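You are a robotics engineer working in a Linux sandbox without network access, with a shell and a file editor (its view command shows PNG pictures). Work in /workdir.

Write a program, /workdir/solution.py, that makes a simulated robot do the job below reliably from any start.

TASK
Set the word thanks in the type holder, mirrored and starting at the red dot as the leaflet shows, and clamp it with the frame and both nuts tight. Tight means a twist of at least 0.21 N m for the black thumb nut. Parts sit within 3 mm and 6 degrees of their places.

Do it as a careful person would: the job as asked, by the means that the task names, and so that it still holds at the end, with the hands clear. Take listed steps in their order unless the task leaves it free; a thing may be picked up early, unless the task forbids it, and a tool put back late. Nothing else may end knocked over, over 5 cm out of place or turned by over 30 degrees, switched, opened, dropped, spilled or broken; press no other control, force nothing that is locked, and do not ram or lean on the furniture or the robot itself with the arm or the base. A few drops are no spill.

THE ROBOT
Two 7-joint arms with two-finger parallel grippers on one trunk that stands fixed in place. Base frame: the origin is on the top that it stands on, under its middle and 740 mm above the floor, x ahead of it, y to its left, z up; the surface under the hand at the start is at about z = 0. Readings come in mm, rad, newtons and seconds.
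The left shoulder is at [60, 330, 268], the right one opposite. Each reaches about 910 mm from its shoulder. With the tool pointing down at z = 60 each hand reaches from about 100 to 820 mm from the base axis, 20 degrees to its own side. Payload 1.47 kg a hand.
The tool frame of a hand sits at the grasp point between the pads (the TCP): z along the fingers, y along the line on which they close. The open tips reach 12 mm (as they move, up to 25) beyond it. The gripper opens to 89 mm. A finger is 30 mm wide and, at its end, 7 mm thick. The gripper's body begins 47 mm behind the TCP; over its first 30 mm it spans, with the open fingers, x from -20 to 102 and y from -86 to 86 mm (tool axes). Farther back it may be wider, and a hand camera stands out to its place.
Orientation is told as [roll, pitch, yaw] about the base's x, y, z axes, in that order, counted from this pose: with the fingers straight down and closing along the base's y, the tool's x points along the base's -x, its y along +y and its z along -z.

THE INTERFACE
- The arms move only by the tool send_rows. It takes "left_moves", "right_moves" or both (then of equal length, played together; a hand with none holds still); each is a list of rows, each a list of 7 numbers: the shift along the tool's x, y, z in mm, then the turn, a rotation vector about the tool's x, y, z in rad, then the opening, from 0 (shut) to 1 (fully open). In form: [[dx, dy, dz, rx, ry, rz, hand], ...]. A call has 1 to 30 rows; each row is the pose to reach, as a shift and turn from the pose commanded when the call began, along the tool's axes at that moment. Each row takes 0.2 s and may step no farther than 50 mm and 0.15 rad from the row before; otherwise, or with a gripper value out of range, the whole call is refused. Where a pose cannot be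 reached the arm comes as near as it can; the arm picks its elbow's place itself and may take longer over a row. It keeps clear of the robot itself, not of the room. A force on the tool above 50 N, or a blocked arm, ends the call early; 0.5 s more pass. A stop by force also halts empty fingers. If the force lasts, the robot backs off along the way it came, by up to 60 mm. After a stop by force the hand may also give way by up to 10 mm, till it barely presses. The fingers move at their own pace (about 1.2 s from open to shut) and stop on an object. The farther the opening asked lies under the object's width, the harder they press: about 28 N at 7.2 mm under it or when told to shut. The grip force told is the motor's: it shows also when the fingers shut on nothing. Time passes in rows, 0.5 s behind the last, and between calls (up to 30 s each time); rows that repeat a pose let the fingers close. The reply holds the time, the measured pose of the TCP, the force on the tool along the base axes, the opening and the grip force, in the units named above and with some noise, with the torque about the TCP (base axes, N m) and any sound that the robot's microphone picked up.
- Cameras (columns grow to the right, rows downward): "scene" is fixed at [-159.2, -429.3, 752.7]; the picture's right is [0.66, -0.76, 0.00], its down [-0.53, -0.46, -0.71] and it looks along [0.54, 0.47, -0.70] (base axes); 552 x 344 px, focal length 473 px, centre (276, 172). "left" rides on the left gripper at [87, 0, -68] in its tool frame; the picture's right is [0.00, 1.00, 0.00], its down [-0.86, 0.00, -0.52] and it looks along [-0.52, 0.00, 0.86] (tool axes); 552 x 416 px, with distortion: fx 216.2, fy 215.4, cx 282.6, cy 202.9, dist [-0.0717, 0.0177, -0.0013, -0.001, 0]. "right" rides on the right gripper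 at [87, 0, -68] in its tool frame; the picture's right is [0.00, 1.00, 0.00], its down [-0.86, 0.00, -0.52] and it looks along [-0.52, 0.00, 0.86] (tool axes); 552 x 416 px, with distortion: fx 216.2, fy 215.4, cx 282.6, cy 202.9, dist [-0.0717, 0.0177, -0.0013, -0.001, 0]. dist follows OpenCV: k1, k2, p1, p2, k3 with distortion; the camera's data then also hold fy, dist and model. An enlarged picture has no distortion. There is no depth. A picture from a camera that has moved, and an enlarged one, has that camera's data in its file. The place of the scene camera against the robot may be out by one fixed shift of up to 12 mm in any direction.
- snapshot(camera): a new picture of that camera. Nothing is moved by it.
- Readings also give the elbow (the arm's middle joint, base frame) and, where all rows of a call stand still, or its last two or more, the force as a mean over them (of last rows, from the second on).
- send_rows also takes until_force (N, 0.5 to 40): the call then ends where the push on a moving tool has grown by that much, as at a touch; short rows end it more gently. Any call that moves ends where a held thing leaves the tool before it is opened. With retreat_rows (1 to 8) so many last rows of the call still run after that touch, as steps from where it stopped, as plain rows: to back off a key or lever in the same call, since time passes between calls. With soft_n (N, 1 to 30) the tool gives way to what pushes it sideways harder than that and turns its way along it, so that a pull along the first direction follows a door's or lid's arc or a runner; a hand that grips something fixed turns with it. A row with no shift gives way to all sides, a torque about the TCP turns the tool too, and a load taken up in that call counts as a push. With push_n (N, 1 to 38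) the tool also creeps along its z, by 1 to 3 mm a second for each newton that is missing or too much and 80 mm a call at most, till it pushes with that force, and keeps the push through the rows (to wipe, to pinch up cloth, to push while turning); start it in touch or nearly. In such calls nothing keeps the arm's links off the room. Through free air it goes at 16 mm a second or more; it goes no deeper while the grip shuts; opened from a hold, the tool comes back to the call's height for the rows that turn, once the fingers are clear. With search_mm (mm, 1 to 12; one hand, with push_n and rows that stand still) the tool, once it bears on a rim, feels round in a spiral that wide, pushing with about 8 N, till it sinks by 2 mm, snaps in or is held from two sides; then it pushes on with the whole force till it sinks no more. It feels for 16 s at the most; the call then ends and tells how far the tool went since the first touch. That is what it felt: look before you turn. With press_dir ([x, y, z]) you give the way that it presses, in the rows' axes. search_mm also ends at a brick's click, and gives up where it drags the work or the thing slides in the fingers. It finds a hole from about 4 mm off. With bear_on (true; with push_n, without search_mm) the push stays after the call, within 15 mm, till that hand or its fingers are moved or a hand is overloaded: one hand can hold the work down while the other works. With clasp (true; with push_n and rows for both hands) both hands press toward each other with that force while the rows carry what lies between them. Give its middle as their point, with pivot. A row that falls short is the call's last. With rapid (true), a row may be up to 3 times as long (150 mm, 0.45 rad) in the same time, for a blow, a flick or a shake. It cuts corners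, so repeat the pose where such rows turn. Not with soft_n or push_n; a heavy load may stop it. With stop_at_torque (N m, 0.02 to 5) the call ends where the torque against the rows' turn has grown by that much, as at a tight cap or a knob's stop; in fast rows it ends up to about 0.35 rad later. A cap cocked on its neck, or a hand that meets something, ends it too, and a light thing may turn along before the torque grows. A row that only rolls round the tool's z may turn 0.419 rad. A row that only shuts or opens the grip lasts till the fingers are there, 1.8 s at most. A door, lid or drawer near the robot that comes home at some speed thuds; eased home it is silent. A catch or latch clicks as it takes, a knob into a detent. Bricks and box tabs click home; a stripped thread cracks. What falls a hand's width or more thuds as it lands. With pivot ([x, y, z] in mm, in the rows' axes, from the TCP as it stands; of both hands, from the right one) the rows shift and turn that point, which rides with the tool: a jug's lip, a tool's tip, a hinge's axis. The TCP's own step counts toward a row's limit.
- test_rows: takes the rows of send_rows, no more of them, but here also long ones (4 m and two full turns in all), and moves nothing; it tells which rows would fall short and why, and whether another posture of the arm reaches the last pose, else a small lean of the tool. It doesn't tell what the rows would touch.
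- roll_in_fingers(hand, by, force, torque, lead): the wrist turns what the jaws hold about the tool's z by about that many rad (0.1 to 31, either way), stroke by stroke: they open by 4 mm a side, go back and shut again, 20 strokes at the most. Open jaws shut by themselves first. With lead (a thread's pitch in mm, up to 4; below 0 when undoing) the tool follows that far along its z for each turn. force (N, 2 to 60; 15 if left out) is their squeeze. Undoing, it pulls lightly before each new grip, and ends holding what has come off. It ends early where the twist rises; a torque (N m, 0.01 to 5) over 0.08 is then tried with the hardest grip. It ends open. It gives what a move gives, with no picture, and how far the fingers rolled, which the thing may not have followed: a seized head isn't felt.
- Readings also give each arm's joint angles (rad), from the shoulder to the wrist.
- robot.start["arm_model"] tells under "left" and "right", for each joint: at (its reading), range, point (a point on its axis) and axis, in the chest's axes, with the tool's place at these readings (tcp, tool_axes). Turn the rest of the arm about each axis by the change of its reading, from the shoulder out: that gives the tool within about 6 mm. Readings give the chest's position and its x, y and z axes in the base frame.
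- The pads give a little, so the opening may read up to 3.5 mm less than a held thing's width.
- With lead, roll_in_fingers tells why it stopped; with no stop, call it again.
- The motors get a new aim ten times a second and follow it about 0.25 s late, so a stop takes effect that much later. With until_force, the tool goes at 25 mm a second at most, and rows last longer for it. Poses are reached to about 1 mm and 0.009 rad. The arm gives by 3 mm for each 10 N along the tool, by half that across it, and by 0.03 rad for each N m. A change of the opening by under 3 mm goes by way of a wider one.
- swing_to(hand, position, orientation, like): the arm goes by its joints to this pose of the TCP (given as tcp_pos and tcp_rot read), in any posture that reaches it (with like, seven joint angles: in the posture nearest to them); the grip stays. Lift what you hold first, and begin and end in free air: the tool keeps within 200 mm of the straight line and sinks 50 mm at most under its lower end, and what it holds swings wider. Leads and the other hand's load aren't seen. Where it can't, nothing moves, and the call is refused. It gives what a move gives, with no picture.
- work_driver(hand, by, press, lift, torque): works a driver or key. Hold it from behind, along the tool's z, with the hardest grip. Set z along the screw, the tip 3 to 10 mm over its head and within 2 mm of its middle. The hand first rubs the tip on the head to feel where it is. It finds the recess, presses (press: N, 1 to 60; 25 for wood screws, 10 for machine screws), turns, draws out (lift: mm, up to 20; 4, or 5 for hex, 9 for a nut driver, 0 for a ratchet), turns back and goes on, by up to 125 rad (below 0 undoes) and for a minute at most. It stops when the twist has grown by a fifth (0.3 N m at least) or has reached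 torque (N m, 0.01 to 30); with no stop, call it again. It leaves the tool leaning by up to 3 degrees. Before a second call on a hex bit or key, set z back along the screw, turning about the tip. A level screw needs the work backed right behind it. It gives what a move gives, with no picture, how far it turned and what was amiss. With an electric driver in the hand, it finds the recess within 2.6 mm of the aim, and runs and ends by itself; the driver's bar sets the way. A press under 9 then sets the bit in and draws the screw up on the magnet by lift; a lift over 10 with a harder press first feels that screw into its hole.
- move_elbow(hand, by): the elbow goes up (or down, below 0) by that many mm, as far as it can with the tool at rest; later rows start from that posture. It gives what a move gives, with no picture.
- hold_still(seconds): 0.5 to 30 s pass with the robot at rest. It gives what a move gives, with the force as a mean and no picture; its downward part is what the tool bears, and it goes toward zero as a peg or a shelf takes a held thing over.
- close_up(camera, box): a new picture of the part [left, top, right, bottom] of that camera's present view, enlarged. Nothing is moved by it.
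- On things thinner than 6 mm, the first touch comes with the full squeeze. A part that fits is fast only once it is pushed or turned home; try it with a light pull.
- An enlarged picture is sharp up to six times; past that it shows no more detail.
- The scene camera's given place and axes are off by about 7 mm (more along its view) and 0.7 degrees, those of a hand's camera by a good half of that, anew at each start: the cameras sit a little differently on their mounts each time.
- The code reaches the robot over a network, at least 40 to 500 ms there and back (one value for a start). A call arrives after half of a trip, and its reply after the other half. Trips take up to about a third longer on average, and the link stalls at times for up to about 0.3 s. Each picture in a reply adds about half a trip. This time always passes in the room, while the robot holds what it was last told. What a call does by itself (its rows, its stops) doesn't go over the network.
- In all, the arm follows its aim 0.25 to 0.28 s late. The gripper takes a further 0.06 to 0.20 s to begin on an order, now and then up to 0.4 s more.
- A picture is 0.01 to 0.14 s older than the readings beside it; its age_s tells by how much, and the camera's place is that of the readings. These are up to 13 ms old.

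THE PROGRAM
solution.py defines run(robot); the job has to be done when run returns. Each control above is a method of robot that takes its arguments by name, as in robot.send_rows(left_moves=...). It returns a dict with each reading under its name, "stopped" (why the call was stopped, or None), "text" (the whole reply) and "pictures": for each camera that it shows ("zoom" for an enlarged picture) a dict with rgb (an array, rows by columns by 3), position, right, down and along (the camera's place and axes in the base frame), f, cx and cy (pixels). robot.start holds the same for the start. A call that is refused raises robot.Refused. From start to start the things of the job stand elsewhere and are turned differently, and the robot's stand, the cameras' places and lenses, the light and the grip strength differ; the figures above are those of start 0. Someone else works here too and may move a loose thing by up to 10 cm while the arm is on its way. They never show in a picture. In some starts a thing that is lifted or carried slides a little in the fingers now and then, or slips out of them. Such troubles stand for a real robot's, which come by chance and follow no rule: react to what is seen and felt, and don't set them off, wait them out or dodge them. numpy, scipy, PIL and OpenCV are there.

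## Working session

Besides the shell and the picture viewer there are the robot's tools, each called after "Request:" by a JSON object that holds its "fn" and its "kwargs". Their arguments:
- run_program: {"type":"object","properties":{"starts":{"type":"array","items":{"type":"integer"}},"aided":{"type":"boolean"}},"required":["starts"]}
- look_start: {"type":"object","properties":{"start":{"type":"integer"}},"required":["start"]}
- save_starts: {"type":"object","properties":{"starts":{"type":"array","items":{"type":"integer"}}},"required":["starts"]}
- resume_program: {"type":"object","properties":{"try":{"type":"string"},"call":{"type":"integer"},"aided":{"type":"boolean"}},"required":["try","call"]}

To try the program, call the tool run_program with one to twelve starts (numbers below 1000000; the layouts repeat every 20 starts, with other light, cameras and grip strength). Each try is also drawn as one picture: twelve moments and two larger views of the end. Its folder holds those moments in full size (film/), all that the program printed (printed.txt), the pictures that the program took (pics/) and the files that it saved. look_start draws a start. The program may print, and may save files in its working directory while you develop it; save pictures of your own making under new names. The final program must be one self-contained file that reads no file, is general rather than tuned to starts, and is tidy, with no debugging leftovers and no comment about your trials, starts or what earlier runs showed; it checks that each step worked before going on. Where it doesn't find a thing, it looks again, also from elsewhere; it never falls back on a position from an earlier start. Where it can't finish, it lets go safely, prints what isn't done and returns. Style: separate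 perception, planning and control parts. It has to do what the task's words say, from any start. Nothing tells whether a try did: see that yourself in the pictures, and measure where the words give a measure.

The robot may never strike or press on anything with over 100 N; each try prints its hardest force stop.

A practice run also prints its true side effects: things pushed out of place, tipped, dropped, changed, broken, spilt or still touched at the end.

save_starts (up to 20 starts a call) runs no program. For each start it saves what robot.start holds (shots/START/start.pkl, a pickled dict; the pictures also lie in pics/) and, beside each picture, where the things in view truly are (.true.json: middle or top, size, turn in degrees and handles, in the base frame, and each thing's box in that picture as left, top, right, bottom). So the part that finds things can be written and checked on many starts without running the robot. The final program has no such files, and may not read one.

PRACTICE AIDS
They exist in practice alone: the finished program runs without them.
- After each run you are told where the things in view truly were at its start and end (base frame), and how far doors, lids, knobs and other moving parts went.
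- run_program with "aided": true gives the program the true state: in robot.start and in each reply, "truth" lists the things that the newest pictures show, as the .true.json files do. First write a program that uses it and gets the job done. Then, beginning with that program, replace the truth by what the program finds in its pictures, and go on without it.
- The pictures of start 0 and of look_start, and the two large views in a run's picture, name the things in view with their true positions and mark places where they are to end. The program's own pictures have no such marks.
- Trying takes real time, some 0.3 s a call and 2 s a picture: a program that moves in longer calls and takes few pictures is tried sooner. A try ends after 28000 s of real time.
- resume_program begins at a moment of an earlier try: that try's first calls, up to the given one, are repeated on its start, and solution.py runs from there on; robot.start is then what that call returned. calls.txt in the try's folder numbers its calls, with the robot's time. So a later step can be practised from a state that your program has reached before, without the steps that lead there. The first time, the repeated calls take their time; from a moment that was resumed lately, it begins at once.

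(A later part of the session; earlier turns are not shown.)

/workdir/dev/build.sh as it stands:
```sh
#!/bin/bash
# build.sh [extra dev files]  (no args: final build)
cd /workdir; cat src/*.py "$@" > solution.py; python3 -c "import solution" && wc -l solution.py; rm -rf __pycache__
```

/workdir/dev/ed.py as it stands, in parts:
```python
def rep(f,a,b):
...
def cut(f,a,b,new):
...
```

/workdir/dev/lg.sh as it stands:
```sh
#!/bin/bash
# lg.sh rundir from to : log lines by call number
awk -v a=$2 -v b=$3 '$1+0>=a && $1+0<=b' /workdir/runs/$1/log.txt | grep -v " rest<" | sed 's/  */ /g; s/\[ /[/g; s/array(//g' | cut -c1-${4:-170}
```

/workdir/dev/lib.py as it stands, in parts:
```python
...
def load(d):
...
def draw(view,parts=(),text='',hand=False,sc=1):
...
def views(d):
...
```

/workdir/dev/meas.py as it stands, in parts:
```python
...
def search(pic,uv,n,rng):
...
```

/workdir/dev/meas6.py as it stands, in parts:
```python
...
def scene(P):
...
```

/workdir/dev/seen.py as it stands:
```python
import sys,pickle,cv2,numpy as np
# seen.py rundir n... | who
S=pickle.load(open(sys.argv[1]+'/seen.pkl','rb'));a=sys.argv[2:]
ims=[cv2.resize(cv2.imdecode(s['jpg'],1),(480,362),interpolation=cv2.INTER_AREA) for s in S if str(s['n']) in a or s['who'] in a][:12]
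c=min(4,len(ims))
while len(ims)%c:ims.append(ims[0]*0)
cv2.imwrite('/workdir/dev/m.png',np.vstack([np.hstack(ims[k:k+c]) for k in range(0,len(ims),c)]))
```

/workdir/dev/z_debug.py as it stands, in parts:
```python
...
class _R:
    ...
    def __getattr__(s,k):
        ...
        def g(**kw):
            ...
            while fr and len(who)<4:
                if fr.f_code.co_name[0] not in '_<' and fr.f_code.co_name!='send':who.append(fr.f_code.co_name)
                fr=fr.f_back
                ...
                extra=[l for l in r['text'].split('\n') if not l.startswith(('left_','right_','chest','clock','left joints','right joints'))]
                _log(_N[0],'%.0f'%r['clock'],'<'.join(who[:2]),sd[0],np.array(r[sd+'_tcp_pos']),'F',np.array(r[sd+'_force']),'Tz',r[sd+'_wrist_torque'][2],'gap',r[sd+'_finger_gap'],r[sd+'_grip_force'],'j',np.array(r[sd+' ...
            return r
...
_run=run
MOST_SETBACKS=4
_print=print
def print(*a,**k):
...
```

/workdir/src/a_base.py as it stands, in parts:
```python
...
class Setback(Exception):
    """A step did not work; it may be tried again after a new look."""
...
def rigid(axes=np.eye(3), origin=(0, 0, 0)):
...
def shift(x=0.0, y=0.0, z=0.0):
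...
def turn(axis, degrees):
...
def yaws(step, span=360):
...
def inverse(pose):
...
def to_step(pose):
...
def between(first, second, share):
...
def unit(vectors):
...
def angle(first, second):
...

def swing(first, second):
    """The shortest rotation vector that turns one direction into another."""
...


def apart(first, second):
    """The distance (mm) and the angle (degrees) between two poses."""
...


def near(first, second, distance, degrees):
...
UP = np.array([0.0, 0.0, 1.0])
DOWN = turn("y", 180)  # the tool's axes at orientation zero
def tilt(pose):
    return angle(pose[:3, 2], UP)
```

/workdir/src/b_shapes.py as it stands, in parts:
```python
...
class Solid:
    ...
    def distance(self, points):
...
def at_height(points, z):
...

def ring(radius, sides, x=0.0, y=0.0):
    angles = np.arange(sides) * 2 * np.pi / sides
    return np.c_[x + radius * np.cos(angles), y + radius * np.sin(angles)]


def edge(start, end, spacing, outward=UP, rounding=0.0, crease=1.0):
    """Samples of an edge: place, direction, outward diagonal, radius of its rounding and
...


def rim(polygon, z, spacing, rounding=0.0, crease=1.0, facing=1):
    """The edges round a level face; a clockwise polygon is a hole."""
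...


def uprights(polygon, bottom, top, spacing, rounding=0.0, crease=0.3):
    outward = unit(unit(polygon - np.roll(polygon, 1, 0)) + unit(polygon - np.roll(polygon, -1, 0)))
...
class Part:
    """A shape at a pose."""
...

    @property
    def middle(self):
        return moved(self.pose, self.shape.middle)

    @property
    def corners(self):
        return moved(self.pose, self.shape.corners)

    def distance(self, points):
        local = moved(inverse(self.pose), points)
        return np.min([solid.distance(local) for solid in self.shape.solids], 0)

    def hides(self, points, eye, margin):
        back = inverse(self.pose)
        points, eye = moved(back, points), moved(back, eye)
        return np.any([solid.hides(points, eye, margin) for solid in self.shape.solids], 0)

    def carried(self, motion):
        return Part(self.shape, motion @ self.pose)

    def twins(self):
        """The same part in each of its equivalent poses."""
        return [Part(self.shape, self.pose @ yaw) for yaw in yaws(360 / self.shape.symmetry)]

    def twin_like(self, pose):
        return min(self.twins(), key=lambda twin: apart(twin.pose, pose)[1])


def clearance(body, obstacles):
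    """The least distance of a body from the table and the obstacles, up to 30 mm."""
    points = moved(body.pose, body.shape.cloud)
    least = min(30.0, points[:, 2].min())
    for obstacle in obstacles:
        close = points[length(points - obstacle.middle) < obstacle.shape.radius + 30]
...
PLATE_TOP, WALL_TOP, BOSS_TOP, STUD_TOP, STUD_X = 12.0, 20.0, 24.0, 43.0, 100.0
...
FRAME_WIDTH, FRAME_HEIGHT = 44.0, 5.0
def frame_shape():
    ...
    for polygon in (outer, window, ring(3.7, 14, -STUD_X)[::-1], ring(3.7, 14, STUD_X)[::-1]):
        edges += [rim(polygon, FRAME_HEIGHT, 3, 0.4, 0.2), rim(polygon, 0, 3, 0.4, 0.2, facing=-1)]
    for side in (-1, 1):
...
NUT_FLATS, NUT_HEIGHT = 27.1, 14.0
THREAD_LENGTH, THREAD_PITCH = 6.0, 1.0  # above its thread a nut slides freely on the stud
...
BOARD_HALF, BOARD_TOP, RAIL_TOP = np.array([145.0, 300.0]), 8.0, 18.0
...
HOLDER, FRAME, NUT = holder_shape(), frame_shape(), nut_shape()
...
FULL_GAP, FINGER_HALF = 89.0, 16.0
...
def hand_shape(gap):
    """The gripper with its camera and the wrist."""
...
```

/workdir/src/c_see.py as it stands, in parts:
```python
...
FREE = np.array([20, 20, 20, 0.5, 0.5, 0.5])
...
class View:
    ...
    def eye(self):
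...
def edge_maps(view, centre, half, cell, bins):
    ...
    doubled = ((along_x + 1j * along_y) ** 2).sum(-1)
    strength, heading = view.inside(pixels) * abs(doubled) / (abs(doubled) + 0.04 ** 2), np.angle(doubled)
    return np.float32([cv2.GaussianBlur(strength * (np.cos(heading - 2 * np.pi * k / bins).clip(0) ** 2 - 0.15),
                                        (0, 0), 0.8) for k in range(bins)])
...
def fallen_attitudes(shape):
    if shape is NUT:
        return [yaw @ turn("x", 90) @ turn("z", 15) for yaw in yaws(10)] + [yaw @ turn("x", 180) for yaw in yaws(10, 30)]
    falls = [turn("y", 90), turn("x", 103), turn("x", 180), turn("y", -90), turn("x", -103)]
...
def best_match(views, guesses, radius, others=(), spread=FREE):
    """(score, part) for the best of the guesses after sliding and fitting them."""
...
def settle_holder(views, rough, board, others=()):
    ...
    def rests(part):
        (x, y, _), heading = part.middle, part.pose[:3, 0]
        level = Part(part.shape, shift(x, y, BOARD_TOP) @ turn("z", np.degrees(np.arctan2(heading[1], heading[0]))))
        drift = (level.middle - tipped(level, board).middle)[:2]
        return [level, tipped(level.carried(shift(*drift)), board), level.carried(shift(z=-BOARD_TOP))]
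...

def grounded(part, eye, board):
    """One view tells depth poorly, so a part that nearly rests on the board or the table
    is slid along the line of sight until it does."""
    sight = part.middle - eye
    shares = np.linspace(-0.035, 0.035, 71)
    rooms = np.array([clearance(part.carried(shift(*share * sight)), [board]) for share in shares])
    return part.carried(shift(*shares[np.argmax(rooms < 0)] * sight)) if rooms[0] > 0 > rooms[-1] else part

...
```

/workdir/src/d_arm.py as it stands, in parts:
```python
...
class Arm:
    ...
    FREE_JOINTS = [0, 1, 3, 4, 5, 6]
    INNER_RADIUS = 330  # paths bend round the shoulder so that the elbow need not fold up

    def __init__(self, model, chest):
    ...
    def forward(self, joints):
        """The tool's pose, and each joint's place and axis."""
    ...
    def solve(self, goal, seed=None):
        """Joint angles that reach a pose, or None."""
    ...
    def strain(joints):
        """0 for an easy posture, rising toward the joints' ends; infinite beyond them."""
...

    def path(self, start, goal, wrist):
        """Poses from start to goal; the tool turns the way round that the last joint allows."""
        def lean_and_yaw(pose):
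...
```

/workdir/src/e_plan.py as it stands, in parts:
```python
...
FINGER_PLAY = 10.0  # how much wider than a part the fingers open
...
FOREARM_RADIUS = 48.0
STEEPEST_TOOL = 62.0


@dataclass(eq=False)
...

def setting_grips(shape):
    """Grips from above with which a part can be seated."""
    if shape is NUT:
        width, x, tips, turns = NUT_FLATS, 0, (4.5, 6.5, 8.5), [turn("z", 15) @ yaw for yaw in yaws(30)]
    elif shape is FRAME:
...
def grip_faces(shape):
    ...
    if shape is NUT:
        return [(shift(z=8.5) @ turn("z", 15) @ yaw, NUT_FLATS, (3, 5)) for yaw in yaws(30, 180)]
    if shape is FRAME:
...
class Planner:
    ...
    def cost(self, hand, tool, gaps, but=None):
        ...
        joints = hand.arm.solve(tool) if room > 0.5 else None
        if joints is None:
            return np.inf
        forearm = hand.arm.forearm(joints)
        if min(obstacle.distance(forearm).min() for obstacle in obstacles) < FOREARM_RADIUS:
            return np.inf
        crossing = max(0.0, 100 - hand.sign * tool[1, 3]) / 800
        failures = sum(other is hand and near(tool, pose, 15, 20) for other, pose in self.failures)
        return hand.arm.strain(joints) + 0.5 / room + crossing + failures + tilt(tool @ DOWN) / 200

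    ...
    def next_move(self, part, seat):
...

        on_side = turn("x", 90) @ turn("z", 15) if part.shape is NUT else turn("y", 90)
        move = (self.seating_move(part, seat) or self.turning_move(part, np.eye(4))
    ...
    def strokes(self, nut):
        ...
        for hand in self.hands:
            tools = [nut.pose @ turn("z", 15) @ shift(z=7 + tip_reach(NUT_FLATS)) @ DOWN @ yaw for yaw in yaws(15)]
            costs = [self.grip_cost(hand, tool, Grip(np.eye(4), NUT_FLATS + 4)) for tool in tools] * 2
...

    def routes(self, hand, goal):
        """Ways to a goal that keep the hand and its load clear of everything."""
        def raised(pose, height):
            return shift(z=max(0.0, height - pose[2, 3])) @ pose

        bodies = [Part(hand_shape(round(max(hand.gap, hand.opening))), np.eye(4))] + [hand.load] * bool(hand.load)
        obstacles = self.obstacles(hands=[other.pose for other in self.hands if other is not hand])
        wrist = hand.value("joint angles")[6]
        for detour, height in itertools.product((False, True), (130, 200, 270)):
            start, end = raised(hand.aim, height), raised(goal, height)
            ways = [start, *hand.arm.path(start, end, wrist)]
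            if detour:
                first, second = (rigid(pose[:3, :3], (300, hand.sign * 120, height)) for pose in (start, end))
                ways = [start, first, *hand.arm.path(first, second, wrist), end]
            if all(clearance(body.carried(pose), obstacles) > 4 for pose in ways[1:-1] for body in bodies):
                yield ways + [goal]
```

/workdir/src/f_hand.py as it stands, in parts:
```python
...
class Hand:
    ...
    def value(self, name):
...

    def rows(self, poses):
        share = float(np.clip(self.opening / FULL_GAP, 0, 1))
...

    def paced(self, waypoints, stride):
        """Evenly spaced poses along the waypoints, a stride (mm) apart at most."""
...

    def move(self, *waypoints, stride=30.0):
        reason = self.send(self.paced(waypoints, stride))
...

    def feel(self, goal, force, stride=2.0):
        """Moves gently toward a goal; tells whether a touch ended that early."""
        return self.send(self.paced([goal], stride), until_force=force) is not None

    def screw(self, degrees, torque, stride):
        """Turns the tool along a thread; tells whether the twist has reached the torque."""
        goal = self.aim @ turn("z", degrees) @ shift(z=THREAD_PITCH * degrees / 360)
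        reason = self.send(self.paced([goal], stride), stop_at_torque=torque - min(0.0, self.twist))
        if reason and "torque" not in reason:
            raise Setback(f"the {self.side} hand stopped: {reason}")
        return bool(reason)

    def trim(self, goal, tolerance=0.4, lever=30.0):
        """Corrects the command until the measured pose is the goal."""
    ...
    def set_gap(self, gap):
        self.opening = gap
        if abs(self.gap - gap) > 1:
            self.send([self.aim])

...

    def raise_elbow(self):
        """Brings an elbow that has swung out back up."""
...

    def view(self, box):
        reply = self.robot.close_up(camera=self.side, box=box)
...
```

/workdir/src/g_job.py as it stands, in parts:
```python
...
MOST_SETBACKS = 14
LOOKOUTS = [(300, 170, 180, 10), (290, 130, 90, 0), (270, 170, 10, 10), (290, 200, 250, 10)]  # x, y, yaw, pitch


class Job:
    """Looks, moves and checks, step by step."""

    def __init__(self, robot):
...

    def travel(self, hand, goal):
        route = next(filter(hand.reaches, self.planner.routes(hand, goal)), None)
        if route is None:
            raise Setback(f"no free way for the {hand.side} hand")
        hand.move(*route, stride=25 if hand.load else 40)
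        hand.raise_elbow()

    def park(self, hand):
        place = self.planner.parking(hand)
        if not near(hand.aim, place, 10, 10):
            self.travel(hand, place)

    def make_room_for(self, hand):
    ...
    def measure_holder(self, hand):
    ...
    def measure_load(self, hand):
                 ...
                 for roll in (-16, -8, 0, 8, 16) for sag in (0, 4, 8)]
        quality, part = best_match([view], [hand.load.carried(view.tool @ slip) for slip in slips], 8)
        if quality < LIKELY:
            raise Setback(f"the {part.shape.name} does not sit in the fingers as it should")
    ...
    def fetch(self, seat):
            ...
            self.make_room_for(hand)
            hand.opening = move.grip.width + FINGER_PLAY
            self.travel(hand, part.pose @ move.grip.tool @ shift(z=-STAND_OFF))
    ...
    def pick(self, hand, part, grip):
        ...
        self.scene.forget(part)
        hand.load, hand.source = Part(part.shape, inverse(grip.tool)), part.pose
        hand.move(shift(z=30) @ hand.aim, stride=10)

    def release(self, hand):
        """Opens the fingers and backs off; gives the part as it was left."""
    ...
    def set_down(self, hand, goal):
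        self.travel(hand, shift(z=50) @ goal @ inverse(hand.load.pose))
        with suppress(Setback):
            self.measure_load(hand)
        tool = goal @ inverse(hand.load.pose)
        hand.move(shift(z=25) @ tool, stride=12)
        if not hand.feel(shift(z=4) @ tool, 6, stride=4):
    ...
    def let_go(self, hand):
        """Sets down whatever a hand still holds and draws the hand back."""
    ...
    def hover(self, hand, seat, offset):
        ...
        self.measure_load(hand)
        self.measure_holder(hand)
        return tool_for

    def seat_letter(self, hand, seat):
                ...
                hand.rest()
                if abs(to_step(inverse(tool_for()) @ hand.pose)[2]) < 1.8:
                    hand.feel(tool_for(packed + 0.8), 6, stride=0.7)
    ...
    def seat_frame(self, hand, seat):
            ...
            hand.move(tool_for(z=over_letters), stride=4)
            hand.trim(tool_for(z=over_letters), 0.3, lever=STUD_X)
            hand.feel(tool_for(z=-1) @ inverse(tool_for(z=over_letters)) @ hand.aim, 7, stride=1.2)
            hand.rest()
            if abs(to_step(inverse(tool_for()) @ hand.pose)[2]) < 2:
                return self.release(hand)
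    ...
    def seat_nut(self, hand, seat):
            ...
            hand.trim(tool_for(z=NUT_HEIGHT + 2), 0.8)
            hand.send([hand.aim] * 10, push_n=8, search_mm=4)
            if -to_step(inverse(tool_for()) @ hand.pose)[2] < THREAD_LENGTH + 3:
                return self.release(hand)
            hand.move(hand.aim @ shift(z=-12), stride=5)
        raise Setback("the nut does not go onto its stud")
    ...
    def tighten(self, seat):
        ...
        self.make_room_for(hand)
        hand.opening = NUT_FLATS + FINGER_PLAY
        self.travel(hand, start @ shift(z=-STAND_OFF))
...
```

```bash
cd /workdir; dev/lg.sh 018_start0 296 306;  dev/lg.sh 018_start4 524 529; python3 dev/seen.py runs/018_start0 306
```

```text
296 SEE measure_load nut 0.85 [0.2 -0.1 29.8 -2.9 3.2 -104.5] tilt 3.7 cpu 0.1 ('err', [0.1, -0.5, 0.3]))
297 SEE measure_holder holder 0.75 [-0.1 -0.3 -0. 0. -0. 0.2] tilt 0.0 cpu 0.3 ('err', [-0.4, -0.8, 1.1]))
298 474 move<seat_nut r [327.3 -95.4 83.2] F [0. 0.7 -0.4] Tz 0.03 gap 26.8 27.9 j 
300 477 move<trim r [326.2 -95.5 82.6] F [0.3 -0.6 0. ] Tz -0.01 gap 26.8 28.3 j 
302 496 seat_nut<fill r [322.2 -96.7 72. ] F [4.8 1.2 9.1] Tz 0.0 gap 26.8 28.2 j the right tool went since the first touch: [-3.6, -1.4, -1.4]
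303 498 set_gap<release r [322.1 -96.7 71.9] F [-0.4 -0.3 -0.7] Tz 0.01 gap 38.3 0.1 j 
304 500 move<release r [319.9 -97.9 135.9] F [0.2 0.4 -0.4] Tz -0.02 gap 38.3 0.0 j 
306 SEE sees_seated nut 0.35 [100.2 -3.1 29. 0. 0. 2.3] tilt 0.0 cpu 0.1 ('err', [-0.2, -0. , -5.9]))
306 SEE sees_seated nut 0.58 [102. -4.9 32. -0. -0. 5.1] tilt 0.0 cpu 0.0 ('err', [-2. , -1.8, -2.9]))
306 SEE sees_seated nut 0.85 [100.8 -3.7 35. 0. -0. 0.8] tilt 0.0 cpu 0.0 ('err', [-0.8, -0.6, 0.1]))
306 SETBACK the nut does not sit in its place
525 760 seat_nut<fill r [381.4 -122.8 69.9] F [8.5 4. 4.6] Tz -0.01 gap 27.1 23.0 j the right tool went since the first touch: [-3.3, -0.8, -2.0]
526 762 set_gap<release r [381.4 -122.8 69.9] F [0. 0.4 1. ] Tz -0.01 gap 39.3 0.1 j 
527 764 move<release r [377.4 -129.8 135.1] F [-0.4 -0.4 -0.3] Tz -0.01 gap 39.3 0.0 j 
529 SEE sees_seated nut 0.32 [-101.1 3.5 29. -0. 0. -12.3] tilt 0.0 cpu 0.0 ('err', [0.2, 0.7, -6. ]))
529 SEE sees_seated nut 0.77 [-99.5 5. 32. -0. -0. -4.3] tilt 0.0 cpu 0.0 ('err', [-1.4, 2.2, -3. ]))
529 SEE sees_seated nut 0.85 [-101.1 4. 35. -0. 0. -1. ] tilt 0.0 cpu 0.0 ('err', [-0.3, 0.6, 0. ]))
529 SETBACK the nut does not sit in its place
```

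View /workdir/dev/m.png

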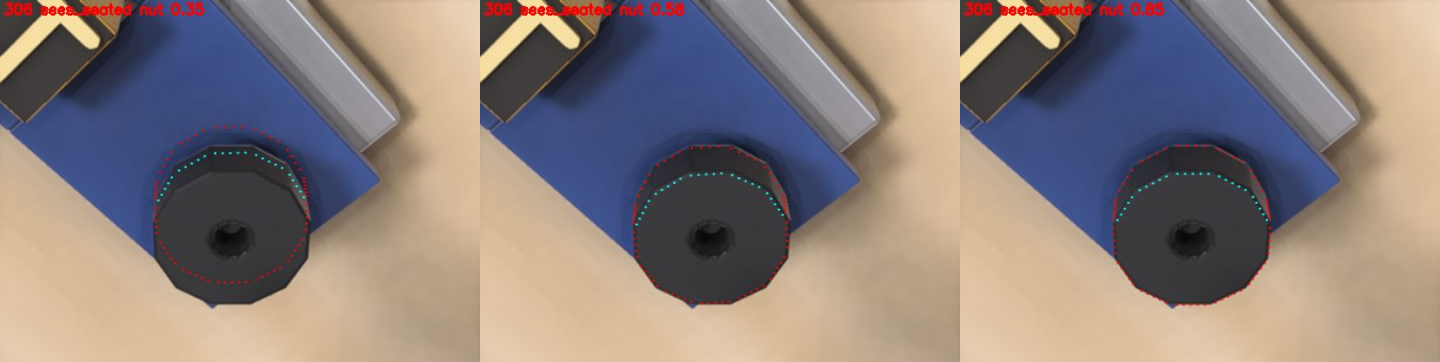

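```bash
cd /workdir
cat > dev/z_exp.py <<'EOF'

def run(robot):
    np.set_printoptions(precision=2,suppress=True,linewidth=200)
    job=Job(robot)
    for hand in sorted(job.hands, key=lambda hand: hand.sign * hand.aim[1, 3]):
        hand.move(rigid(hand.aim[:3, :3], (280, hand.sign * 170, 300)))
    h=job.hands[0];print(np.array(h.value('joint angles')))
    for p,yaw,tl in (((280,170,300),90,0),((330,380,250),110,0),((420,60,130),-120,0),((200,60,130),-30,0),((330,380,130),170,0),((260,60,130),60,30),((265,60,130),60,30)):
        g=shift(*p)@turn('z',yaw)@turn('y',tl)@DOWN;j=h.arm.solve(g);j0=np.array(h.value('joint angles'));t=h.reading['clock']
        P=[h.arm.forward(q)[0] for q in np.linspace(j0,j,9)]
        try:h.reading=robot.swing_to(hand='left',position=list(map(float,p)),orientation=Rotation.from_matrix((g@DOWN)[:3,:3]).as_euler('xyz').tolist(),like=j.tolist())
        except robot.Refused as e:print('REF',e);continue
        print('%.1f s'%(h.reading['clock']-t),'dj %.2f'%abs(j-j0).max(),j,np.array(h.value('joint angles'))-j,to_step(inverse(g)@h.pose),'zmin %.0f tiltmax %.0f'%(min(q[2,3] for q in P),max(tilt(q@DOWN) for q in P)),[l for l in h.reading['text'].split('\n') if not l.startswith(('left','right','chest','clock'))])
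EOF
dev/build.sh dev/z_exp.py
```

```text
1673 solution.py
```

Request:
{"fn": "run_program", "kwargs": {"starts": [8], "aided": true}}

```text
start 8: the program ran to its end; ended at 29 s after 9 calls; force stops 0; side effects: none; picture: runs/019_start8/film.png
truly, at the start (base frame, mm): type holder middle [289.0, 126.0, 30.0], turned 117.0 degrees; letter t type middle [328.0, 288.0, 25.0], turned 19.0 degrees; letter h type middle [281.0, -37.0, 25.0], turned 86.0 degrees; letter a type middle [277.0, 291.0, 25.0], turned 28.0 degrees; letter n type middle [176.0, -251.0, 17.0], turned -105.0 degrees; letter k type middle [403.0, 332.0, 25.0], turned 81.0 degrees; letter s type middle [279.0, 375.0, 25.0], turned -157.0 degrees; blue clamp frame middle [453.0, 104.0, 21.0], turned -89.0 degrees; black thumb nut middle [405.0, -116.0, 15.0], turned 40.0 degrees; black thumb nut middle [337.0, -266.0, 7.0], turned -118.0 degrees; type project board middle [368.0, 104.0, 9.0], turned -89.0 degrees; leaflet middle [640.0, 63.0, 133.0], turned -89.0 degrees
truly, at the end (base frame, mm): type holder middle [289.0, 126.0, 30.0], turned 117.0 degrees; letter t type middle [328.0, 288.0, 25.0], turned 19.0 degrees; letter h type middle [281.0, -37.0, 25.0], turned 86.0 degrees; letter a type middle [277.0, 291.0, 25.0], turned 28.0 degrees; letter n type middle [176.0, -251.0, 17.0], turned -105.0 degrees; letter k type middle [403.0, 332.0, 25.0], turned 81.0 degrees; letter s type middle [279.0, 375.0, 25.0], turned -157.0 degrees; blue clamp frame middle [453.0, 104.0, 21.0], turned -89.0 degrees; black thumb nut middle [405.0, -116.0, 15.0], turned 40.0 degrees; black thumb nut middle [337.0, -266.0, 7.0], turned -118.0 degrees; type project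 board middle [368.0, 104.0, 9.0], turned -89.0 degrees; leaflet middle [640.0, 63.0, 133.0], turned -89.0 degrees
[-0.78 -1.27  0.73  2.37  0.73  1.86  2.87]
5.2 s dj 3.81 [ 0.63 -0.73  0.    2.45 -0.    1.42 -0.94] [-0.01  0.    0.   -0.    0.    0.   -0.  ] [-0.2  0.  -0.4  0.   0.  -0. ] zmin 299 tiltmax 5 []
1.9 s dj 0.81 [-0.18 -0.71  0.    2.59 -0.    1.27 -1.4 ] [ 0.02  0.01 -0.02 -0.   -0.01  0.    0.  ] [ 0.1  -0.28  0.1  -0.    0.    0.01] zmin 250 tiltmax 0 []
4.4 s dj 3.09 [0.64 0.07 0.   2.27 0.   0.81 1.69] [-0.11  0.    0.11 -0.   -0.02  0.    0.01] [ 0.12 -0.19  0.4  -0.    0.    0.  ] zmin 130 tiltmax 0 []
5.8 s dj 4.27 [ 1.09 -0.43  0.    2.76  0.    0.81 -2.57] [ 0.    0.    0.   -0.   -0.01  0.    0.01] [ 0.19  0.12  0.4  -0.   -0.   -0.  ] zmin 129 tiltmax 1 []
3.4 s dj 2.21 [-0.18 -0.56  0.    2.85 -0.    0.85 -0.36] [ 0.02  0.   -0.03 -0.   -0.02  0.    0.02] [ 0.01 -0.51 -0.1   0.   -0.    0.  ] zmin 130 tiltmax 0 []
2.8 s dj 1.64 [ 0.68 -0.33  0.    2.74  0.76  0.8  -1.98] [ 0.01 -0.   -0.01  0.   -0.01 -0.01  0.01] [ 0.24 -0.11  0.37  0.   -0.    0.  ] zmin 127 tiltmax 30 []
1.1 s dj 0.02 [ 0.67 -0.31  0.    2.73  0.76  0.8  -1.99] [ 0.02  0.   -0.01  0.   -0.   -0.01  0.01] [-0.45 -0.4   0.55  0.   -0.   -0.  ] zmin 130 tiltmax 30 []
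```

```bash
cd /workdir; dev/lg.sh 018_start4 252 267 130; dev/lg.sh 018_start4 318 352 130 | grep -v "trim\|small\|sees_seated letter"; echo; dev/lg.sh 018_start1 440 466 190; grep -h "seat_nut<fill" runs/018*/log.txt | cut -c1-220; dev/lg.sh 018_start0 494 545 200 | grep -v "set_gap\|move<stroke"
```

```text
252 SEE measure_load frame 0.82 [-4.1 -0.1 25.2 -0.1 0.4 -180. ] tilt 0.3 cpu 0.1 ('err', [0.5, -3.8, -0.2]))
253 SEE measure_holder holder 0.86 [0.4 0.1 0.1 0. 0. 0. ] tilt 0.0 cpu 0.3 ('err', [0. , -0.3, 1.1]))
254 300 move<seat_frame r [377.5 -18.6 81.1] F [0.4 -0.1 -2.6] Tz 0.01 gap 44.1 23.1 j 
256 302 move<trim r [379.1 -17.6 81.7] F [-0.8 0.7 -1.2] Tz 0.01 gap 44.1 22.8 j 
258 303 move<trim r [378.4 -16.5 81.5] F [-0.4 -0.6 -0.8] Tz -0.01 gap 44.1 23.1 j 
260 305 move<trim r [379.1 -17.6 82.5] F [-0.5 0.4 -0.7] Tz -0.01 gap 44.1 22.5 j 
262 307 move<trim r [378.4 -16.7 83.4] F [-1.2 0.5 -1.2] Tz -0.02 gap 44.1 23.0 j 
264 309 move<trim r [379.9 -17.3 82.5] F [0.3 0.6 -1.8] Tz 0.0 gap 44.1 23.3 j 
265 311 feel<seat_frame r [379. -17. 78.1] F [-0.3 -0.3 -0.6] Tz -0.02 gap 44.1 23.4 j stopped in row 8 (right hand): touch
267 313 move<seat_frame r [379.3 -17.3 82.4] F [-0.2 0.3 -0.8] Tz 0.01 gap 44.1 22.7 j 
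318 372 move<pick r [279. -37.6 64.2] F [0.6 -0.7 -1.5] Tz 0.0 gap 44.0 22.8 j 
320 374 move<travel r [279.4 -39.6 86.1] F [-0.1 -0.4 -1.1] Tz 0.02 gap 44.0 22.8 j [0.7 2.6 1.9] 
322 SEE measure_load frame 0.82 [-30.3 -0.1 25.7 -0.1 -0.5 -0.1] tilt 0.5 cpu 0.1 ('err', [0.3, -0.5, 0.1]))
323 376 move<set_down r [277.8 -40.9 59.9] F [0.2 0.8 -0.9] Tz 0.01 gap 44.0 22.9 j 
324 378 feel<set_down r [278.5 -40.5 38.8] F [-0.6 0.4 -1.5] Tz -0.01 gap 44.0 23.2 j 
325 380 feel<set_down r [278.6 -41.1 34. ] F [0.7 -0.5 0.5] Tz -0.04 gap 44.0 23.0 j stopped in row 6 (right hand): touch
326 382 set_gap<release r [278.6 -41.1 33.9] F [0.2 -0.6 -0.5] Tz -0.01 gap 56.4 0.0 j 
327 383 move<release r [277.1 -39.6 105.2] F [0. -0.3 -0.1] Tz 0.01 gap 56.4 0.1 j 
329 SEE inspect frame 0.78 [263.9 -15. 8.7 -0.4 0.2 119.9] tilt 0.4 cpu 0.1 ('err', [-0.1, -0. , 0.2]))
329 PLAN frame [263.9 -15. 11.2] right cost 0.89 w 44.0 weak 0.30 tooltilt 0 None cpu 0.2
331 386 move<travel r [260.8 -12. 104.4] F [-0.2 0.1 0. ] Tz -0.01 gap 54.3 0.0 j [0.8 2.5 2. ] 
333 SEE inspect frame 0.82 [263.5 -14.7 8.5 -0.5 0.4 119.8] tilt 0.5 cpu 0.1 ('err', [-0.5, 0.3, -0. ]))
334 389 move<reach_in r [262.3 -12.9 62.9] F [-0.1 -0.1 0.1] Tz -0.03 gap 54.3 0.2 j 
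338 394 feel<reach_in r [263.7 -14.8 32.1] F [-0.2 0.1 -0.1] Tz -0.01 gap 54.3 0.1 j 
340 396 set_gap<pick r [263.8 -14.9 32.1] F [0.2 0.1 0.9] Tz -0.01 gap 44.1 23.0 j 
341 398 move<pick r [264.1 -15. 61.5] F [-0.5 -0.4 -1.4] Tz -0.01 gap 44.1 23.1 j 
343 400 move<travel r [380.1 -20.2 88.9] F [0.1 0.6 -0.6] Tz -0.02 gap 44.1 22.7 j [0.6 2.3 2.4] 
345 SEE measure_load frame 0.80 [-4.1 -0.2 24.8 0.3 -0.4 -0. ] tilt 0.5 cpu 0.1 ('err', [-0.5, 3.5, -0.5]))
346 SEE measure_holder holder 0.90 [-0. -0.3 0.1 -0. -0. 0. ] tilt 0.0 cpu 0.2 ('err', [0.3, -0.3, 1.1]))
347 403 move<seat_frame r [379. -25.1 82.5] F [-0.9 -0.6 -1.1] Tz 0.03 gap 44.1 22.5 j 

440 632 move<stroke l [288.2 54.7 66.7] F [-0.9 0.8 0.3] Tz 0.04 gap 34.5 0.1 j 
441 633 set_gap<stroke l [288.6 54.5 66.8] F [0.3 -1.9 0.8] Tz -0.01 gap 27.2 12.9 j 
442 637 screw<stroke l [288.6 54.9 66.5] F [-2.5 1.9 1.1] Tz -0.01 gap 27.2 12.6 j 
443 638 set_gap<stroke l [289.8 54.4 66.3] F [-0.3 0.8 0. ] Tz -0.02 gap 34.8 0.1 j 
444 642 move<stroke l [288.8 54.6 67.3] F [-0.1 0.3 -0.2] Tz 0.04 gap 34.8 0.0 j 
445 643 set_gap<stroke l [288.7 55. 66.9] F [-0.8 -0.7 -0.4] Tz -0.01 gap 27.2 12.4 j 
446 647 screw<stroke l [288.8 54.6 66.2] F [1.9 -1. -0.1] Tz 0.09 gap 27.2 13.0 j 
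447 648 set_gap<stroke l [288.6 54.8 65.8] F [-0.2 1.1 1.1] Tz 0.01 gap 34.4 0.1 j 
448 652 move<stroke l [289.2 55.5 67.4] F [0. 0. -0.1] Tz 0.01 gap 34.4 0.1 j 
449 654 set_gap<stroke l [289.1 55.5 67.5] F [0.2 0.1 1. ] Tz 0.04 gap 27.5 13.3 j 
450 655 screw<stroke l [289.1 55.4 67.5] F [-0.5 -0.3 0.1] Tz -0.11 gap 26.8 12.5 j stopped in row 2 (left hand): the torque grew by the amount asked
451 656 set_gap<stroke l [289.1 55.4 67.4] F [0.7 -1. -0.4] Tz 0.0 gap 34.7 0.1 j 
452 657 move<stroke l [288.9 54.2 68.5] F [1. -0.1 0.1] Tz 0.0 gap 34.7 0.0 j 
453 658 set_gap<stroke l [288.9 54.2 68.5] F [0.3 0.2 0.1] Tz 0.03 gap 27.4 25.9 j 
454 665 screw<stroke l [289. 54.6 68.5] F [0.6 0.5 0.7] Tz -0.14 gap 27.4 25.9 j stopped in row 19 (left hand): the torque grew by the amount asked
455 666 set_gap<stroke l [289. 54.5 68.4] F [-0.2 0.3 0.6] Tz -0.01 gap 35.4 0.1 j 
456 668 move<tighten l [288.8 54.5 138.9] F [-0.1 -0.6 -0.8] Tz 0.04 gap 35.4 0.1 j 
458 SEE measure_holder holder 0.59 [0.4 0.2 0.1 -0.1 0. 0.5] tilt 0.1 cpu 0.3 ('err', [-0.3, -0. , 1. ]))
459 SEE sees_seated nut 0.88 [99.6 -0.7 29. -0. -0. -20.3] tilt 0.0 cpu 0.1 ('err', [-0.6, -0.5, 0.1]))
459 PLAN nut [378.3 -87.4 16.5] right cost 0.51 w 27.1 weak 0.00 tooltilt 7 None cpu 4.2
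461 678 move<travel l [327.7 381.1 250.2] F [0. -0.8 -0.3] Tz 0.0 gap 35.4 0.0 j [-0.5 2.6 -1. ] 
462 679 raise_elbow<travel l [328. 380.9 250.6] F [-0.1 1.2 0.1] Tz 0.0 gap 35.4 0.1 j [-0.4 2.6 -1.1] 
464 682 move<travel r [382.3 -104.3 92. ] F [0.6 0.7 0.1] Tz 0.04 gap 37.1 0.0 j [-0.2 2.5 -1.6] 
466 SEE inspect nut 0.87 [379. -88.6 8.7 -3.1 -1.2 9.3] tilt 3.4 cpu 0.0 ('err', [-0.2, -0.2, 0.7]))
466 PLAN nut [378.8 -88.2 15.7] right cost 0.46 w 27.1 weak 0.00 tooltilt 3 None cpu 4.0
302 496 seat_nut<fill r [322.2 -96.7  72. ] F [4.8 1.2 9.1] Tz 0.0 gap 26.8 28.2 j  the right tool went since the first touch: [-3.6, -1.4, -1.4]
442 832 seat_nut<fill r [320.1 102.9  73.3] F [-0.5  0.3  0.6] Tz -0.02 gap 26.6 27.7 j  the right tool went since the first touch: [0.4, 0.5, -0.4] | stopped in row 10 (right hand): it sank and bears again, or is held f
357 435 seat_nut<fill r [289.   55.2  71.9] F [-1.9  3.8  3.4] Tz 0.04 gap 26.7 25.8 j  the right tool went since the first touch: [0.1, 0.0, -1.1]
518 745 seat_nut<fill r [ 279.7 -145.1   71.2] F [-0.2  0.1  0.5] Tz 0.06 gap 27.1 26.0 j  the right tool went since the first touch: [-0.9, -1.4, -6.9] | stopped in row 10 (right hand): it sank and bears again, or is he
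403 482 seat_nut<fill r [373.3  76.8  70.1] F [0.2 1.  0.6] Tz 0.01 gap 27.2 23.1 j  the right tool went since the first touch: [-0.4, -0.3, -2.3] | stopped in row 10 (right hand): it sank and bears again, or is held fro
525 760 seat_nut<fill r [ 381.4 -122.8   69.9] F [8.5 4.  4.6] Tz -0.01 gap 27.1 23.0 j  the right tool went since the first touch: [-3.3, -0.8, -2.0]
494 966 screw<stroke l [320.3 101.9 68.5] F [-1.3 -2.5 1.2] Tz 0.03 gap 27.4 14.0 j 
498 978 screw<stroke l [320.2 101.8 68. ] F [-2.7 -1.8 0.3] Tz 0.03 gap 27.4 13.7 j 
502 990 screw<stroke l [320.3 102.2 68.4] F [-0.6 -0.2 0. ] Tz 0.04 gap 27.2 14.3 j 
506 1002 screw<stroke l [320.3 102.2 68.2] F [0.6 0.4 0.2] Tz 0.0 gap 27.3 13.5 j 
510 1013 screw<stroke l [320.4 101.9 69.1] F [-2.4 0.6 2.9] Tz 0.03 gap 26.7 13.2 j 
514 1025 screw<stroke l [320.3 102.1 68. ] F [-0.1 0.9 -0.1] Tz 0.01 gap 27.2 13.5 j 
518 1036 screw<stroke l [320.6 101.8 68.7] F [-0.1 -0.6 0.1] Tz 0.0 gap 27.1 13.3 j 
522 1048 screw<stroke l [320.4 101.9 68.4] F [-1.1 0.2 -0.3] Tz 0.01 gap 27.3 14.2 j 
526 1060 screw<stroke l [320.4 101.9 68.2] F [0.4 0.3 0.2] Tz -0.03 gap 27.2 13.8 j 
530 1072 screw<stroke l [320.4 101.8 68.1] F [-1.5 0.6 0.3] Tz 0.06 gap 27.1 13.4 j 
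534 1081 screw<stroke l [320.8 102.4 68.6] F [1.2 -1. -0.2] Tz -0.12 gap 26.8 14.1 j stopped in row 2 (left hand): the torque grew by the amount asked
538 1092 screw<stroke l [319.7 102. 68.4] F [-0.4 0.6 0.7] Tz 0.08 gap 27.4 28.2 j stopped in row 21 (left hand): the torque grew by the amount asked
540 1095 move<tighten l [319.3 101.7 139.5] F [0.5 -0.4 -0.4] Tz 0.0 gap 35.3 0.0 j 
542 SEE measure_holder holder 0.74 [0.5 0.6 -0. 0. -0. -0.3] tilt 0.0 cpu 0.3 ('err', [0.4, -0.7, 2.6]))
543 SEE sees_seated nut 0.86 [-100.6 -0.3 29. 0. -0. 11.2] tilt 0.0 cpu 0.0 ('err', [-0.6, -0.1, 0. ]))
545 1102 move<travel l [328.7 396.3 250.3] F [0.2 0.3 -0.5] Tz 0.0 gap 35.3 0.0 j [-0.3 2.6 -1.3] 
```

```bash
cd /workdir; python3 - <<'EOF'
import sys;sys.path.insert(0,'dev')
from ed import *
cut('a_base.py','def swing(','def apart(','')
rep('a_base.py','''    return angle(pose[:3, 2], UP)
''','''    return angle(pose[:3, 2], UP)


def heading(pose):
    """The turn about the vertical that a nearly level pose has."""
    return turn("z", np.degrees(np.arctan2(pose[1, 0], pose[0, 0])))
''')
cut('b_shapes.py','def ring(','def edge(','''def ring(radius, sides, x=0.0, y=0.0):
    angles = (np.arange(sides) + 0.5) * 2 * np.pi / sides
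    return np.c_[x + radius * np.cos(angles), y + radius * np.sin(angles)]


''')
cut('b_shapes.py','def rim(','def uprights(','''def rim(polygon, z, spacings, rounding=0.0, crease=1.0, facing=1):
    """The edges round a level face; a clockwise polygon is a hole."""
    corners = at_height(polygon, z)
    return np.vstack([edge(a, b, spacing, unit(np.cross(unit(b - a), UP) + facing * UP), rounding, crease)
                      for a, b, spacing in zip(corners, np.roll(corners, -1, 0), np.resize(spacings, len(corners)))])


''')
rep('b_shapes.py','''        edges += [rim(polygon, FRAME_HEIGHT, 3, 0.4, 0.2), rim(polygon, 0, 3, 0.4, 0.2, facing=-1)]''','''        edges += [rim(polygon, FRAME_HEIGHT, (4, 0.6), 0.4, 0.3), rim(polygon, 0, (4, 0.6), 0.4, 0.2, facing=-1)]''')
rep('e_plan.py','[turn("z", 15) @ yaw for yaw in yaws(30)]','yaws(30)')
rep('e_plan.py','shift(z=8.5) @ turn("z", 15) @ yaw','shift(z=8.5) @ yaw')
rep('e_plan.py','on_side = turn("x", 90) @ turn("z", 15) if part.shape is NUT else turn("y", 90)','on_side = turn("y", 90)')
rep('e_plan.py','nut.pose @ turn("z", 15) @ shift','nut.pose @ shift')
rep('c_see.py','yaw @ turn("x", 90) @ turn("z", 15) for','yaw @ turn("x", 90) for')
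rep('c_see.py','''        (x, y, _), heading = part.middle, part.pose[:3, 0]
        level = Part(part.shape, shift(x, y, BOARD_TOP) @ turn("z", np.degrees(np.arctan2(heading[1], heading[0]))))
''','''        level = Part(part.shape, shift(*part.middle[:2], BOARD_TOP) @ heading(part.pose))
''')
rep('c_see.py','strength, heading = view','strength, phase = view')
rep('c_see.py','np.cos(heading - 2','np.cos(phase - 2')
cut('c_see.py','def grounded(','    shares = ','''def grounded(part, eye, board):
    """One view tells depth and tilt poorly. So a nearly level part is levelled, and one that nearly
    rests on the board or the table is slid along the line of sight until it does."""
    sight = part.middle - eye
    if tilt(part.pose) < 9:
        part = Part(part.shape, shift(*part.middle) @ heading(part.pose) @ shift(*-part.shape.middle))
''')
cut('d_arm.py','\n    def path(',None,'')
rep('d_arm.py','    INNER_RADIUS = 330  # paths bend round the shoulder so that the elbow need not fold up\n','')
cut('e_plan.py','    def routes(',None,'''    def routes(self, hand, goal):
        """Ways to a goal that keep an arm and its load clear of everything. Each is a list of
        (pose, joints): the hand rises to the first, swings to the others and sinks to the goal."""
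        bodies = [Part(hand_shape(round(hand.gap)), np.eye(4))] + [hand.load] * bool(hand.load)
        obstacles = self.obstacles(hands=[other.pose for other in self.hands if other is not hand])

        def room(joints):
            tool = hand.arm.forward(joints)[0]
            return min(forearm_room(hand.arm, joints, obstacles), *(clearance(body.carried(tool), obstacles) for body in bodies))

        for detour, height in itertools.product((None, 120, 0), TRAVEL_HEIGHTS):
            poses = [shift(z=max(0.0, height - pose[2, 3])) @ pose for pose in (hand.aim, goal)]
            if detour is not None:
                poses[1:1] = [rigid(pose[:3, :3], (300, hand.sign * detour, height)) for pose in poses]
            postures = [hand.arm.solve(poses[0], hand.joints), *map(hand.arm.solve, poses[1:])]
            if all(joints is not None for joints in postures):
                rooms = [room(joints) for ends in zip(postures, postures[1:]) for joints in np.linspace(*ends, 20)]
                if min(rooms) > min(15, 0.7 * rooms[0], 0.7 * rooms[-1]) - 2:
                    yield list(zip(poses, postures))
''')
rep('e_plan.py','''        if joints is None:
            return np.inf
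        forearm = hand.arm.forearm(joints)
        if min(obstacle.distance(forearm).min() for obstacle in obstacles) < FOREARM_RADIUS:
            return np.inf
''','''        if joints is None or forearm_room(hand.arm, joints, obstacles) < 0:
            return np.inf
''')
rep('e_plan.py','def setting_grips(','''def forearm_room(arm, joints, obstacles):
    points = arm.forearm(joints)
    return min(obstacle.distance(points).min() for obstacle in obstacles) - FOREARM_RADIUS


def setting_grips(''')
rep('e_plan.py','STEEPEST_TOOL = 62.0\n','STEEPEST_TOOL = 62.0\nTRAVEL_HEIGHTS = (120, 160, 210, 270)\n')
rep('e_plan.py','''        return hand.arm.strain(joints) + 0.5 / room + crossing + failures + tilt(tool @ DOWN) / 200''','''        turning = abs(joints - hand.joints).max() / 30
        return hand.arm.strain(joints) + 0.5 / room + crossing + turning + failures + tilt(tool @ DOWN) / 200''')
cut('f_hand.py','    def rows(','    def paced(','''    @property
    def joints(self):
        return np.array(self.value("joint angles"))

    def note(self, reply, aim):
        """Takes in the reply to a move; tells why the move ended early, or None."""
        self.reading, self.settled = reply, False
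        reason = reply["stopped"] or ("out of reach" if "out of reach" in reply["text"] else None)
        self.aim = self.pose if reason else aim
        return reason

    def insist(self, reason):
        if reason:
            raise Setback(f"the {self.side} hand's move ended early ({reason})")

    def send(self, poses, **options):
        """Plays one row for each pose; tells why that ended early, or None."""
        share = float(np.clip(self.opening / FULL_GAP, 0, 1))
        for first in range(0, len(poses), self.MOST_ROWS):
            batch = poses[first:first + self.MOST_ROWS]
            rows = [[*to_step(inverse(self.aim) @ pose).tolist(), share] for pose in batch]
            reason = self.note(self.robot.send_rows(**{f"{self.side}_moves": rows}, **options), batch[-1])
            if reason:
                return reason
        return None

    def swing(self, goal, joints):
        """Goes by the joints to a pose, in the given posture."""
        orientation = Rotation.from_matrix((goal @ DOWN)[:3, :3]).as_euler("xyz")
        self.insist(self.note(self.robot.swing_to(hand=self.side, position=goal[:3, 3].tolist(),
                                                  orientation=orientation.tolist(), like=joints.tolist()), goal))

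''')
cut('f_hand.py','    def move(','    def feel(','''    def move(self, goal, stride=30.0):
        self.insist(self.send(self.paced(goal, stride)))

''')
cut('f_hand.py','    def paced(','    def move(','''    def paced(self, goal, stride):
        """Evenly spaced poses on the way to a goal, a stride (mm and degrees) apart at most."""
        steps = int(max(np.array(apart(self.aim, goal)) / (stride, min(8, stride)))) + 1
        return [between(self.aim, goal, (step + 1) / steps) for step in range(steps)]

''')
rep('f_hand.py','return self.send(self.paced([goal], stride), until','return self.send(self.paced(goal, stride), until')
rep('f_hand.py','''self.paced([goal], stride), stop_at_torque=torque - min(0.0, self.twist))
        if reason and "torque" not in reason:
            raise Setback(f"the {self.side} hand stopped: {reason}")
''','''self.paced(goal, stride), stop_at_torque=torque - min(0.0, self.twist))
        if reason and "torque" not in reason:
            self.insist(reason)
''')
rep('f_hand.py','    def screw(','''    def search(self, force, radius):
        """Presses along the tool and feels round until the load sinks in."""
        self.send([self.aim] * 10, push_n=force, search_mm=radius)
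        self.aim = self.pose

    def screw(''')
cut('f_hand.py','    def raise_elbow(','    def view(','')
cut('g_job.py','    def travel(','    def park(','''    def travel(self, hand, goal):
        route = next(self.planner.routes(hand, goal), None)
        if route is None:
            raise Setback(f"no free way for the {hand.side} hand")
        if not near(hand.aim, route[0][0], 1, 1):
            hand.move(route[0][0], stride=20)
        for pose, joints in route[1:]:
            hand.swing(pose, joints)
        if not near(hand.aim, goal, 1, 1):
            hand.move(goal, stride=15)

''')
rep('g_job.py','hand.opening = move.grip.width + FINGER_PLAY','hand.set_gap(move.grip.width + FINGER_PLAY)')
rep('g_job.py','hand.opening = NUT_FLATS + FINGER_PLAY','hand.set_gap(NUT_FLATS + FINGER_PLAY)')
rep('f_hand.py','''        self.opening = gap
        if abs(self.gap - gap) > 1:
            self.send([self.aim])''','''        if abs(self.opening - gap) > 2.5:
            self.opening = gap
            self.send([self.aim])''')
rep('g_job.py','(290, 130, 90, 0)','(290, 160, 90, 0)')
rep('g_job.py','''        quality, part = best_match([view], [hand.load.carried(view.tool @ slip) for slip in slips], 8)
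''','''        between_pads = np.r_[FREE[:3], np.where(abs(hand.load.pose[1, :3]) > 0.9, FREE[3:], 0.003)]
        guesses = [hand.load.carried(view.tool @ slip) for slip in slips]
        quality, part = best_match([view], guesses, 8, spread=between_pads)
''')
rep('g_job.py','''        hand.load, hand.source = Part(part.shape, inverse(grip.tool)), part.pose
''','''        hand.load = max(Part(part.shape, inverse(grip.tool)).twins(), key=lambda twin: abs(twin.pose[1, 1]))
        hand.source = hand.load.carried(hand.pose).pose
''')
rep('g_job.py','hand.trim(tool_for(z=over_letters), 0.3, lever=STUD_X)','hand.trim(tool_for(z=over_letters), 0.7, lever=STUD_X)')
cut('g_job.py','            hand.send([hand.aim] * 10, push_n=8','            hand.move(hand.aim @ shift(z=-12)','''            hand.feel(hand.aim @ shift(z=NUT_HEIGHT + 2.5 - THREAD_LENGTH), 6, stride=1)
            if height_over(tool_for(z=THREAD_LENGTH), hand) > 3:
                hand.search(8, 3)
            if height_over(tool_for(z=THREAD_LENGTH), hand) < 3:
                return self.release(hand)
''')
rep('g_job.py','abs(to_step(inverse(tool_for()) @ hand.pose)[2]) < 1.8','height_over(tool_for(), hand) < 2.2')
rep('g_job.py','abs(to_step(inverse(tool_for()) @ hand.pose)[2]) < 2:','height_over(tool_for(), hand) < 2.5:')
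rep('g_job.py','''

class Job:''','''

def height_over(tool, hand):
    """How far a hand stands back from a tool pose, along the tool."""
    return -(inverse(tool) @ hand.pose)[2, 3]


class Job:''')
rep('g_job.py','''        self.measure_holder(hand)
        if not (tight''','''        scene.fill(seat, nut.carried(scene.holder.pose))
        self.measure_holder(hand)
        if not (tight''')
rep('g_job.py','''            with suppress(Setback):
                self.let_go(hand)
                self.park(hand)
''','''            with suppress(Setback, self.robot.Refused):
                self.let_go(hand)
                if self.scene.board:
                    self.park(hand)
''')
rep('dev/z_debug.py',"fr.f_code.co_name!='send'","fr.f_code.co_name not in('send','swing')")
rep('dev/z_debug.py',"""'j',np.array(r[sd+'_joint angles'])[[2,3,6]] if 'travel' in who[:2] else ''""","""np.array(r[sd+'_joint angles'])[[2,3,6]] if k=='swing_to' else ''""")
rep('dev/z_debug.py',"MOST_SETBACKS=4","MOST_SETBACKS=5")
EOF
cat > dev/t_frame.py <<'EOF'
exec(open('/workdir/dev/lib.py').read())
for d in sorted(glob.glob('/workdir/runs/01[38]_*')):
    S=[s for s in pickle.load(open(d+'/seen.pkl','rb')) if s['name']=='frame' and s['who'] in('measure_load',)]
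    if not S:continue
    V=views(d)
    for s in S:
        v=V[s['n']];rel=inverse(v.tool)@s['pose'];o=[]
        for dx in(-4,0,4):
            q,p=best_match([v],[Part(FRAME,v.tool@shift(dx,0,z)@rel) for z in(0,4)],8,spread=np.r_[20,20,20,.003,.5,.003]);o.append((round(q,2),(inverse(v.tool)@p.pose)[:3,3]))
        print(d[-6:],s['n'],rel[:3,3],*o)
EOF
python3 dev/t_frame.py | sed 's/array//g'
```

```text
start0 269 [ 1.89 -0.13 25.46] (0.84, ([ 1.95, -0.13, 25.44])) (0.84, ([ 1.95, -0.13, 25.44])) (0.84, ([ 1.95, -0.13, 25.43]))
start0 260 [-3.1  -0.04 21.7 ] (0.86, ([-3.06, -0.04, 21.33])) (0.86, ([-3.07, -0.03, 21.33])) (0.86, ([-3.06, -0.03, 21.32]))
start1 266 [-1.38 -0.08 24.25] (0.89, ([-1.23, -0.08, 23.94])) (0.88, ([-1.23, -0.08, 23.94])) (0.89, ([-1.23, -0.08, 23.93]))
start1 282 [-3.25 -0.08 24.54] (0.89, ([-3.39, -0.08, 24.63])) (0.89, ([-3.38, -0.08, 24.63])) (0.89, ([-3.39, -0.08, 24.63]))
start1 301 [-1.79 -0.1  24.22] (0.9, ([-1.74, -0.12, 24.1 ])) (0.9, ([-1.74, -0.12, 24.1 ])) (0.9, ([-1.73, -0.12, 24.1 ]))
start1 320 [ 0.28 -0.13 23.85] (0.83, ([ 0.36, -0.14, 23.64])) (0.82, ([ 0.37, -0.14, 23.64])) (0.82, ([ 0.37, -0.14, 23.64]))
start4 252 [-4.07 -0.12 25.23] (0.85, ([-4.11, -0.13, 25.21])) (0.85, ([-4.11, -0.13, 25.2 ])) (0.85, ([-4.11, -0.12, 25.21]))
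start4 280 [ 1.03 -0.15 24.35] (0.73, ([-4.06, -0.1 , 24.93])) (0.73, ([-4.17, -0.1 , 24.94])) (0.7, ([ 1.06, -0.13, 24.32]))
start4 322 [-30.28  -0.09  25.67] (0.7, ([-30.28,  -0.09,  25.97])) (0.71, ([-30.28,  -0.09,  25.85])) (0.74, ([-30.31,  -0.06,  24.7 ]))
start4 345 [-4.09 -0.18 24.82] (0.78, ([-4.13, -0.15, 24.84])) (0.78, ([-4.12, -0.15, 24.84])) (0.78, ([-4.12, -0.15, 24.84]))
start4 363 [-0.69 -0.16 24.21] (0.73, ([-0.56, -0.14, 23.9 ])) (0.73, ([-0.57, -0.14, 23.93])) (0.73, ([-0.57, -0.15, 23.95]))
```

```bash
cd /workdir; cat > dev/t.py <<'EOF'
exec(open('/workdir/dev/lib.py').read())
d='/workdir/runs/018_start4';S={s['n']:s for s in pickle.load(open(d+'/seen.pkl','rb'))};V=views(d)
v=V[252];p=Part(FRAME,S[252]['pose']);print(v.size,v.focal)
a=draw(v,[],sc=2.2);b=draw(v,[p],sc=2.2);c=draw(V[238],[Part(FRAME,S[238]['pose'])],sc=2.2)
cv2.imwrite('dev/m.png',np.hstack([i[:,400:820] for i in(a,b,c)])[...,::-1])
EOF
python3 dev/t.py
```

```text
[552 417] 232.4
```

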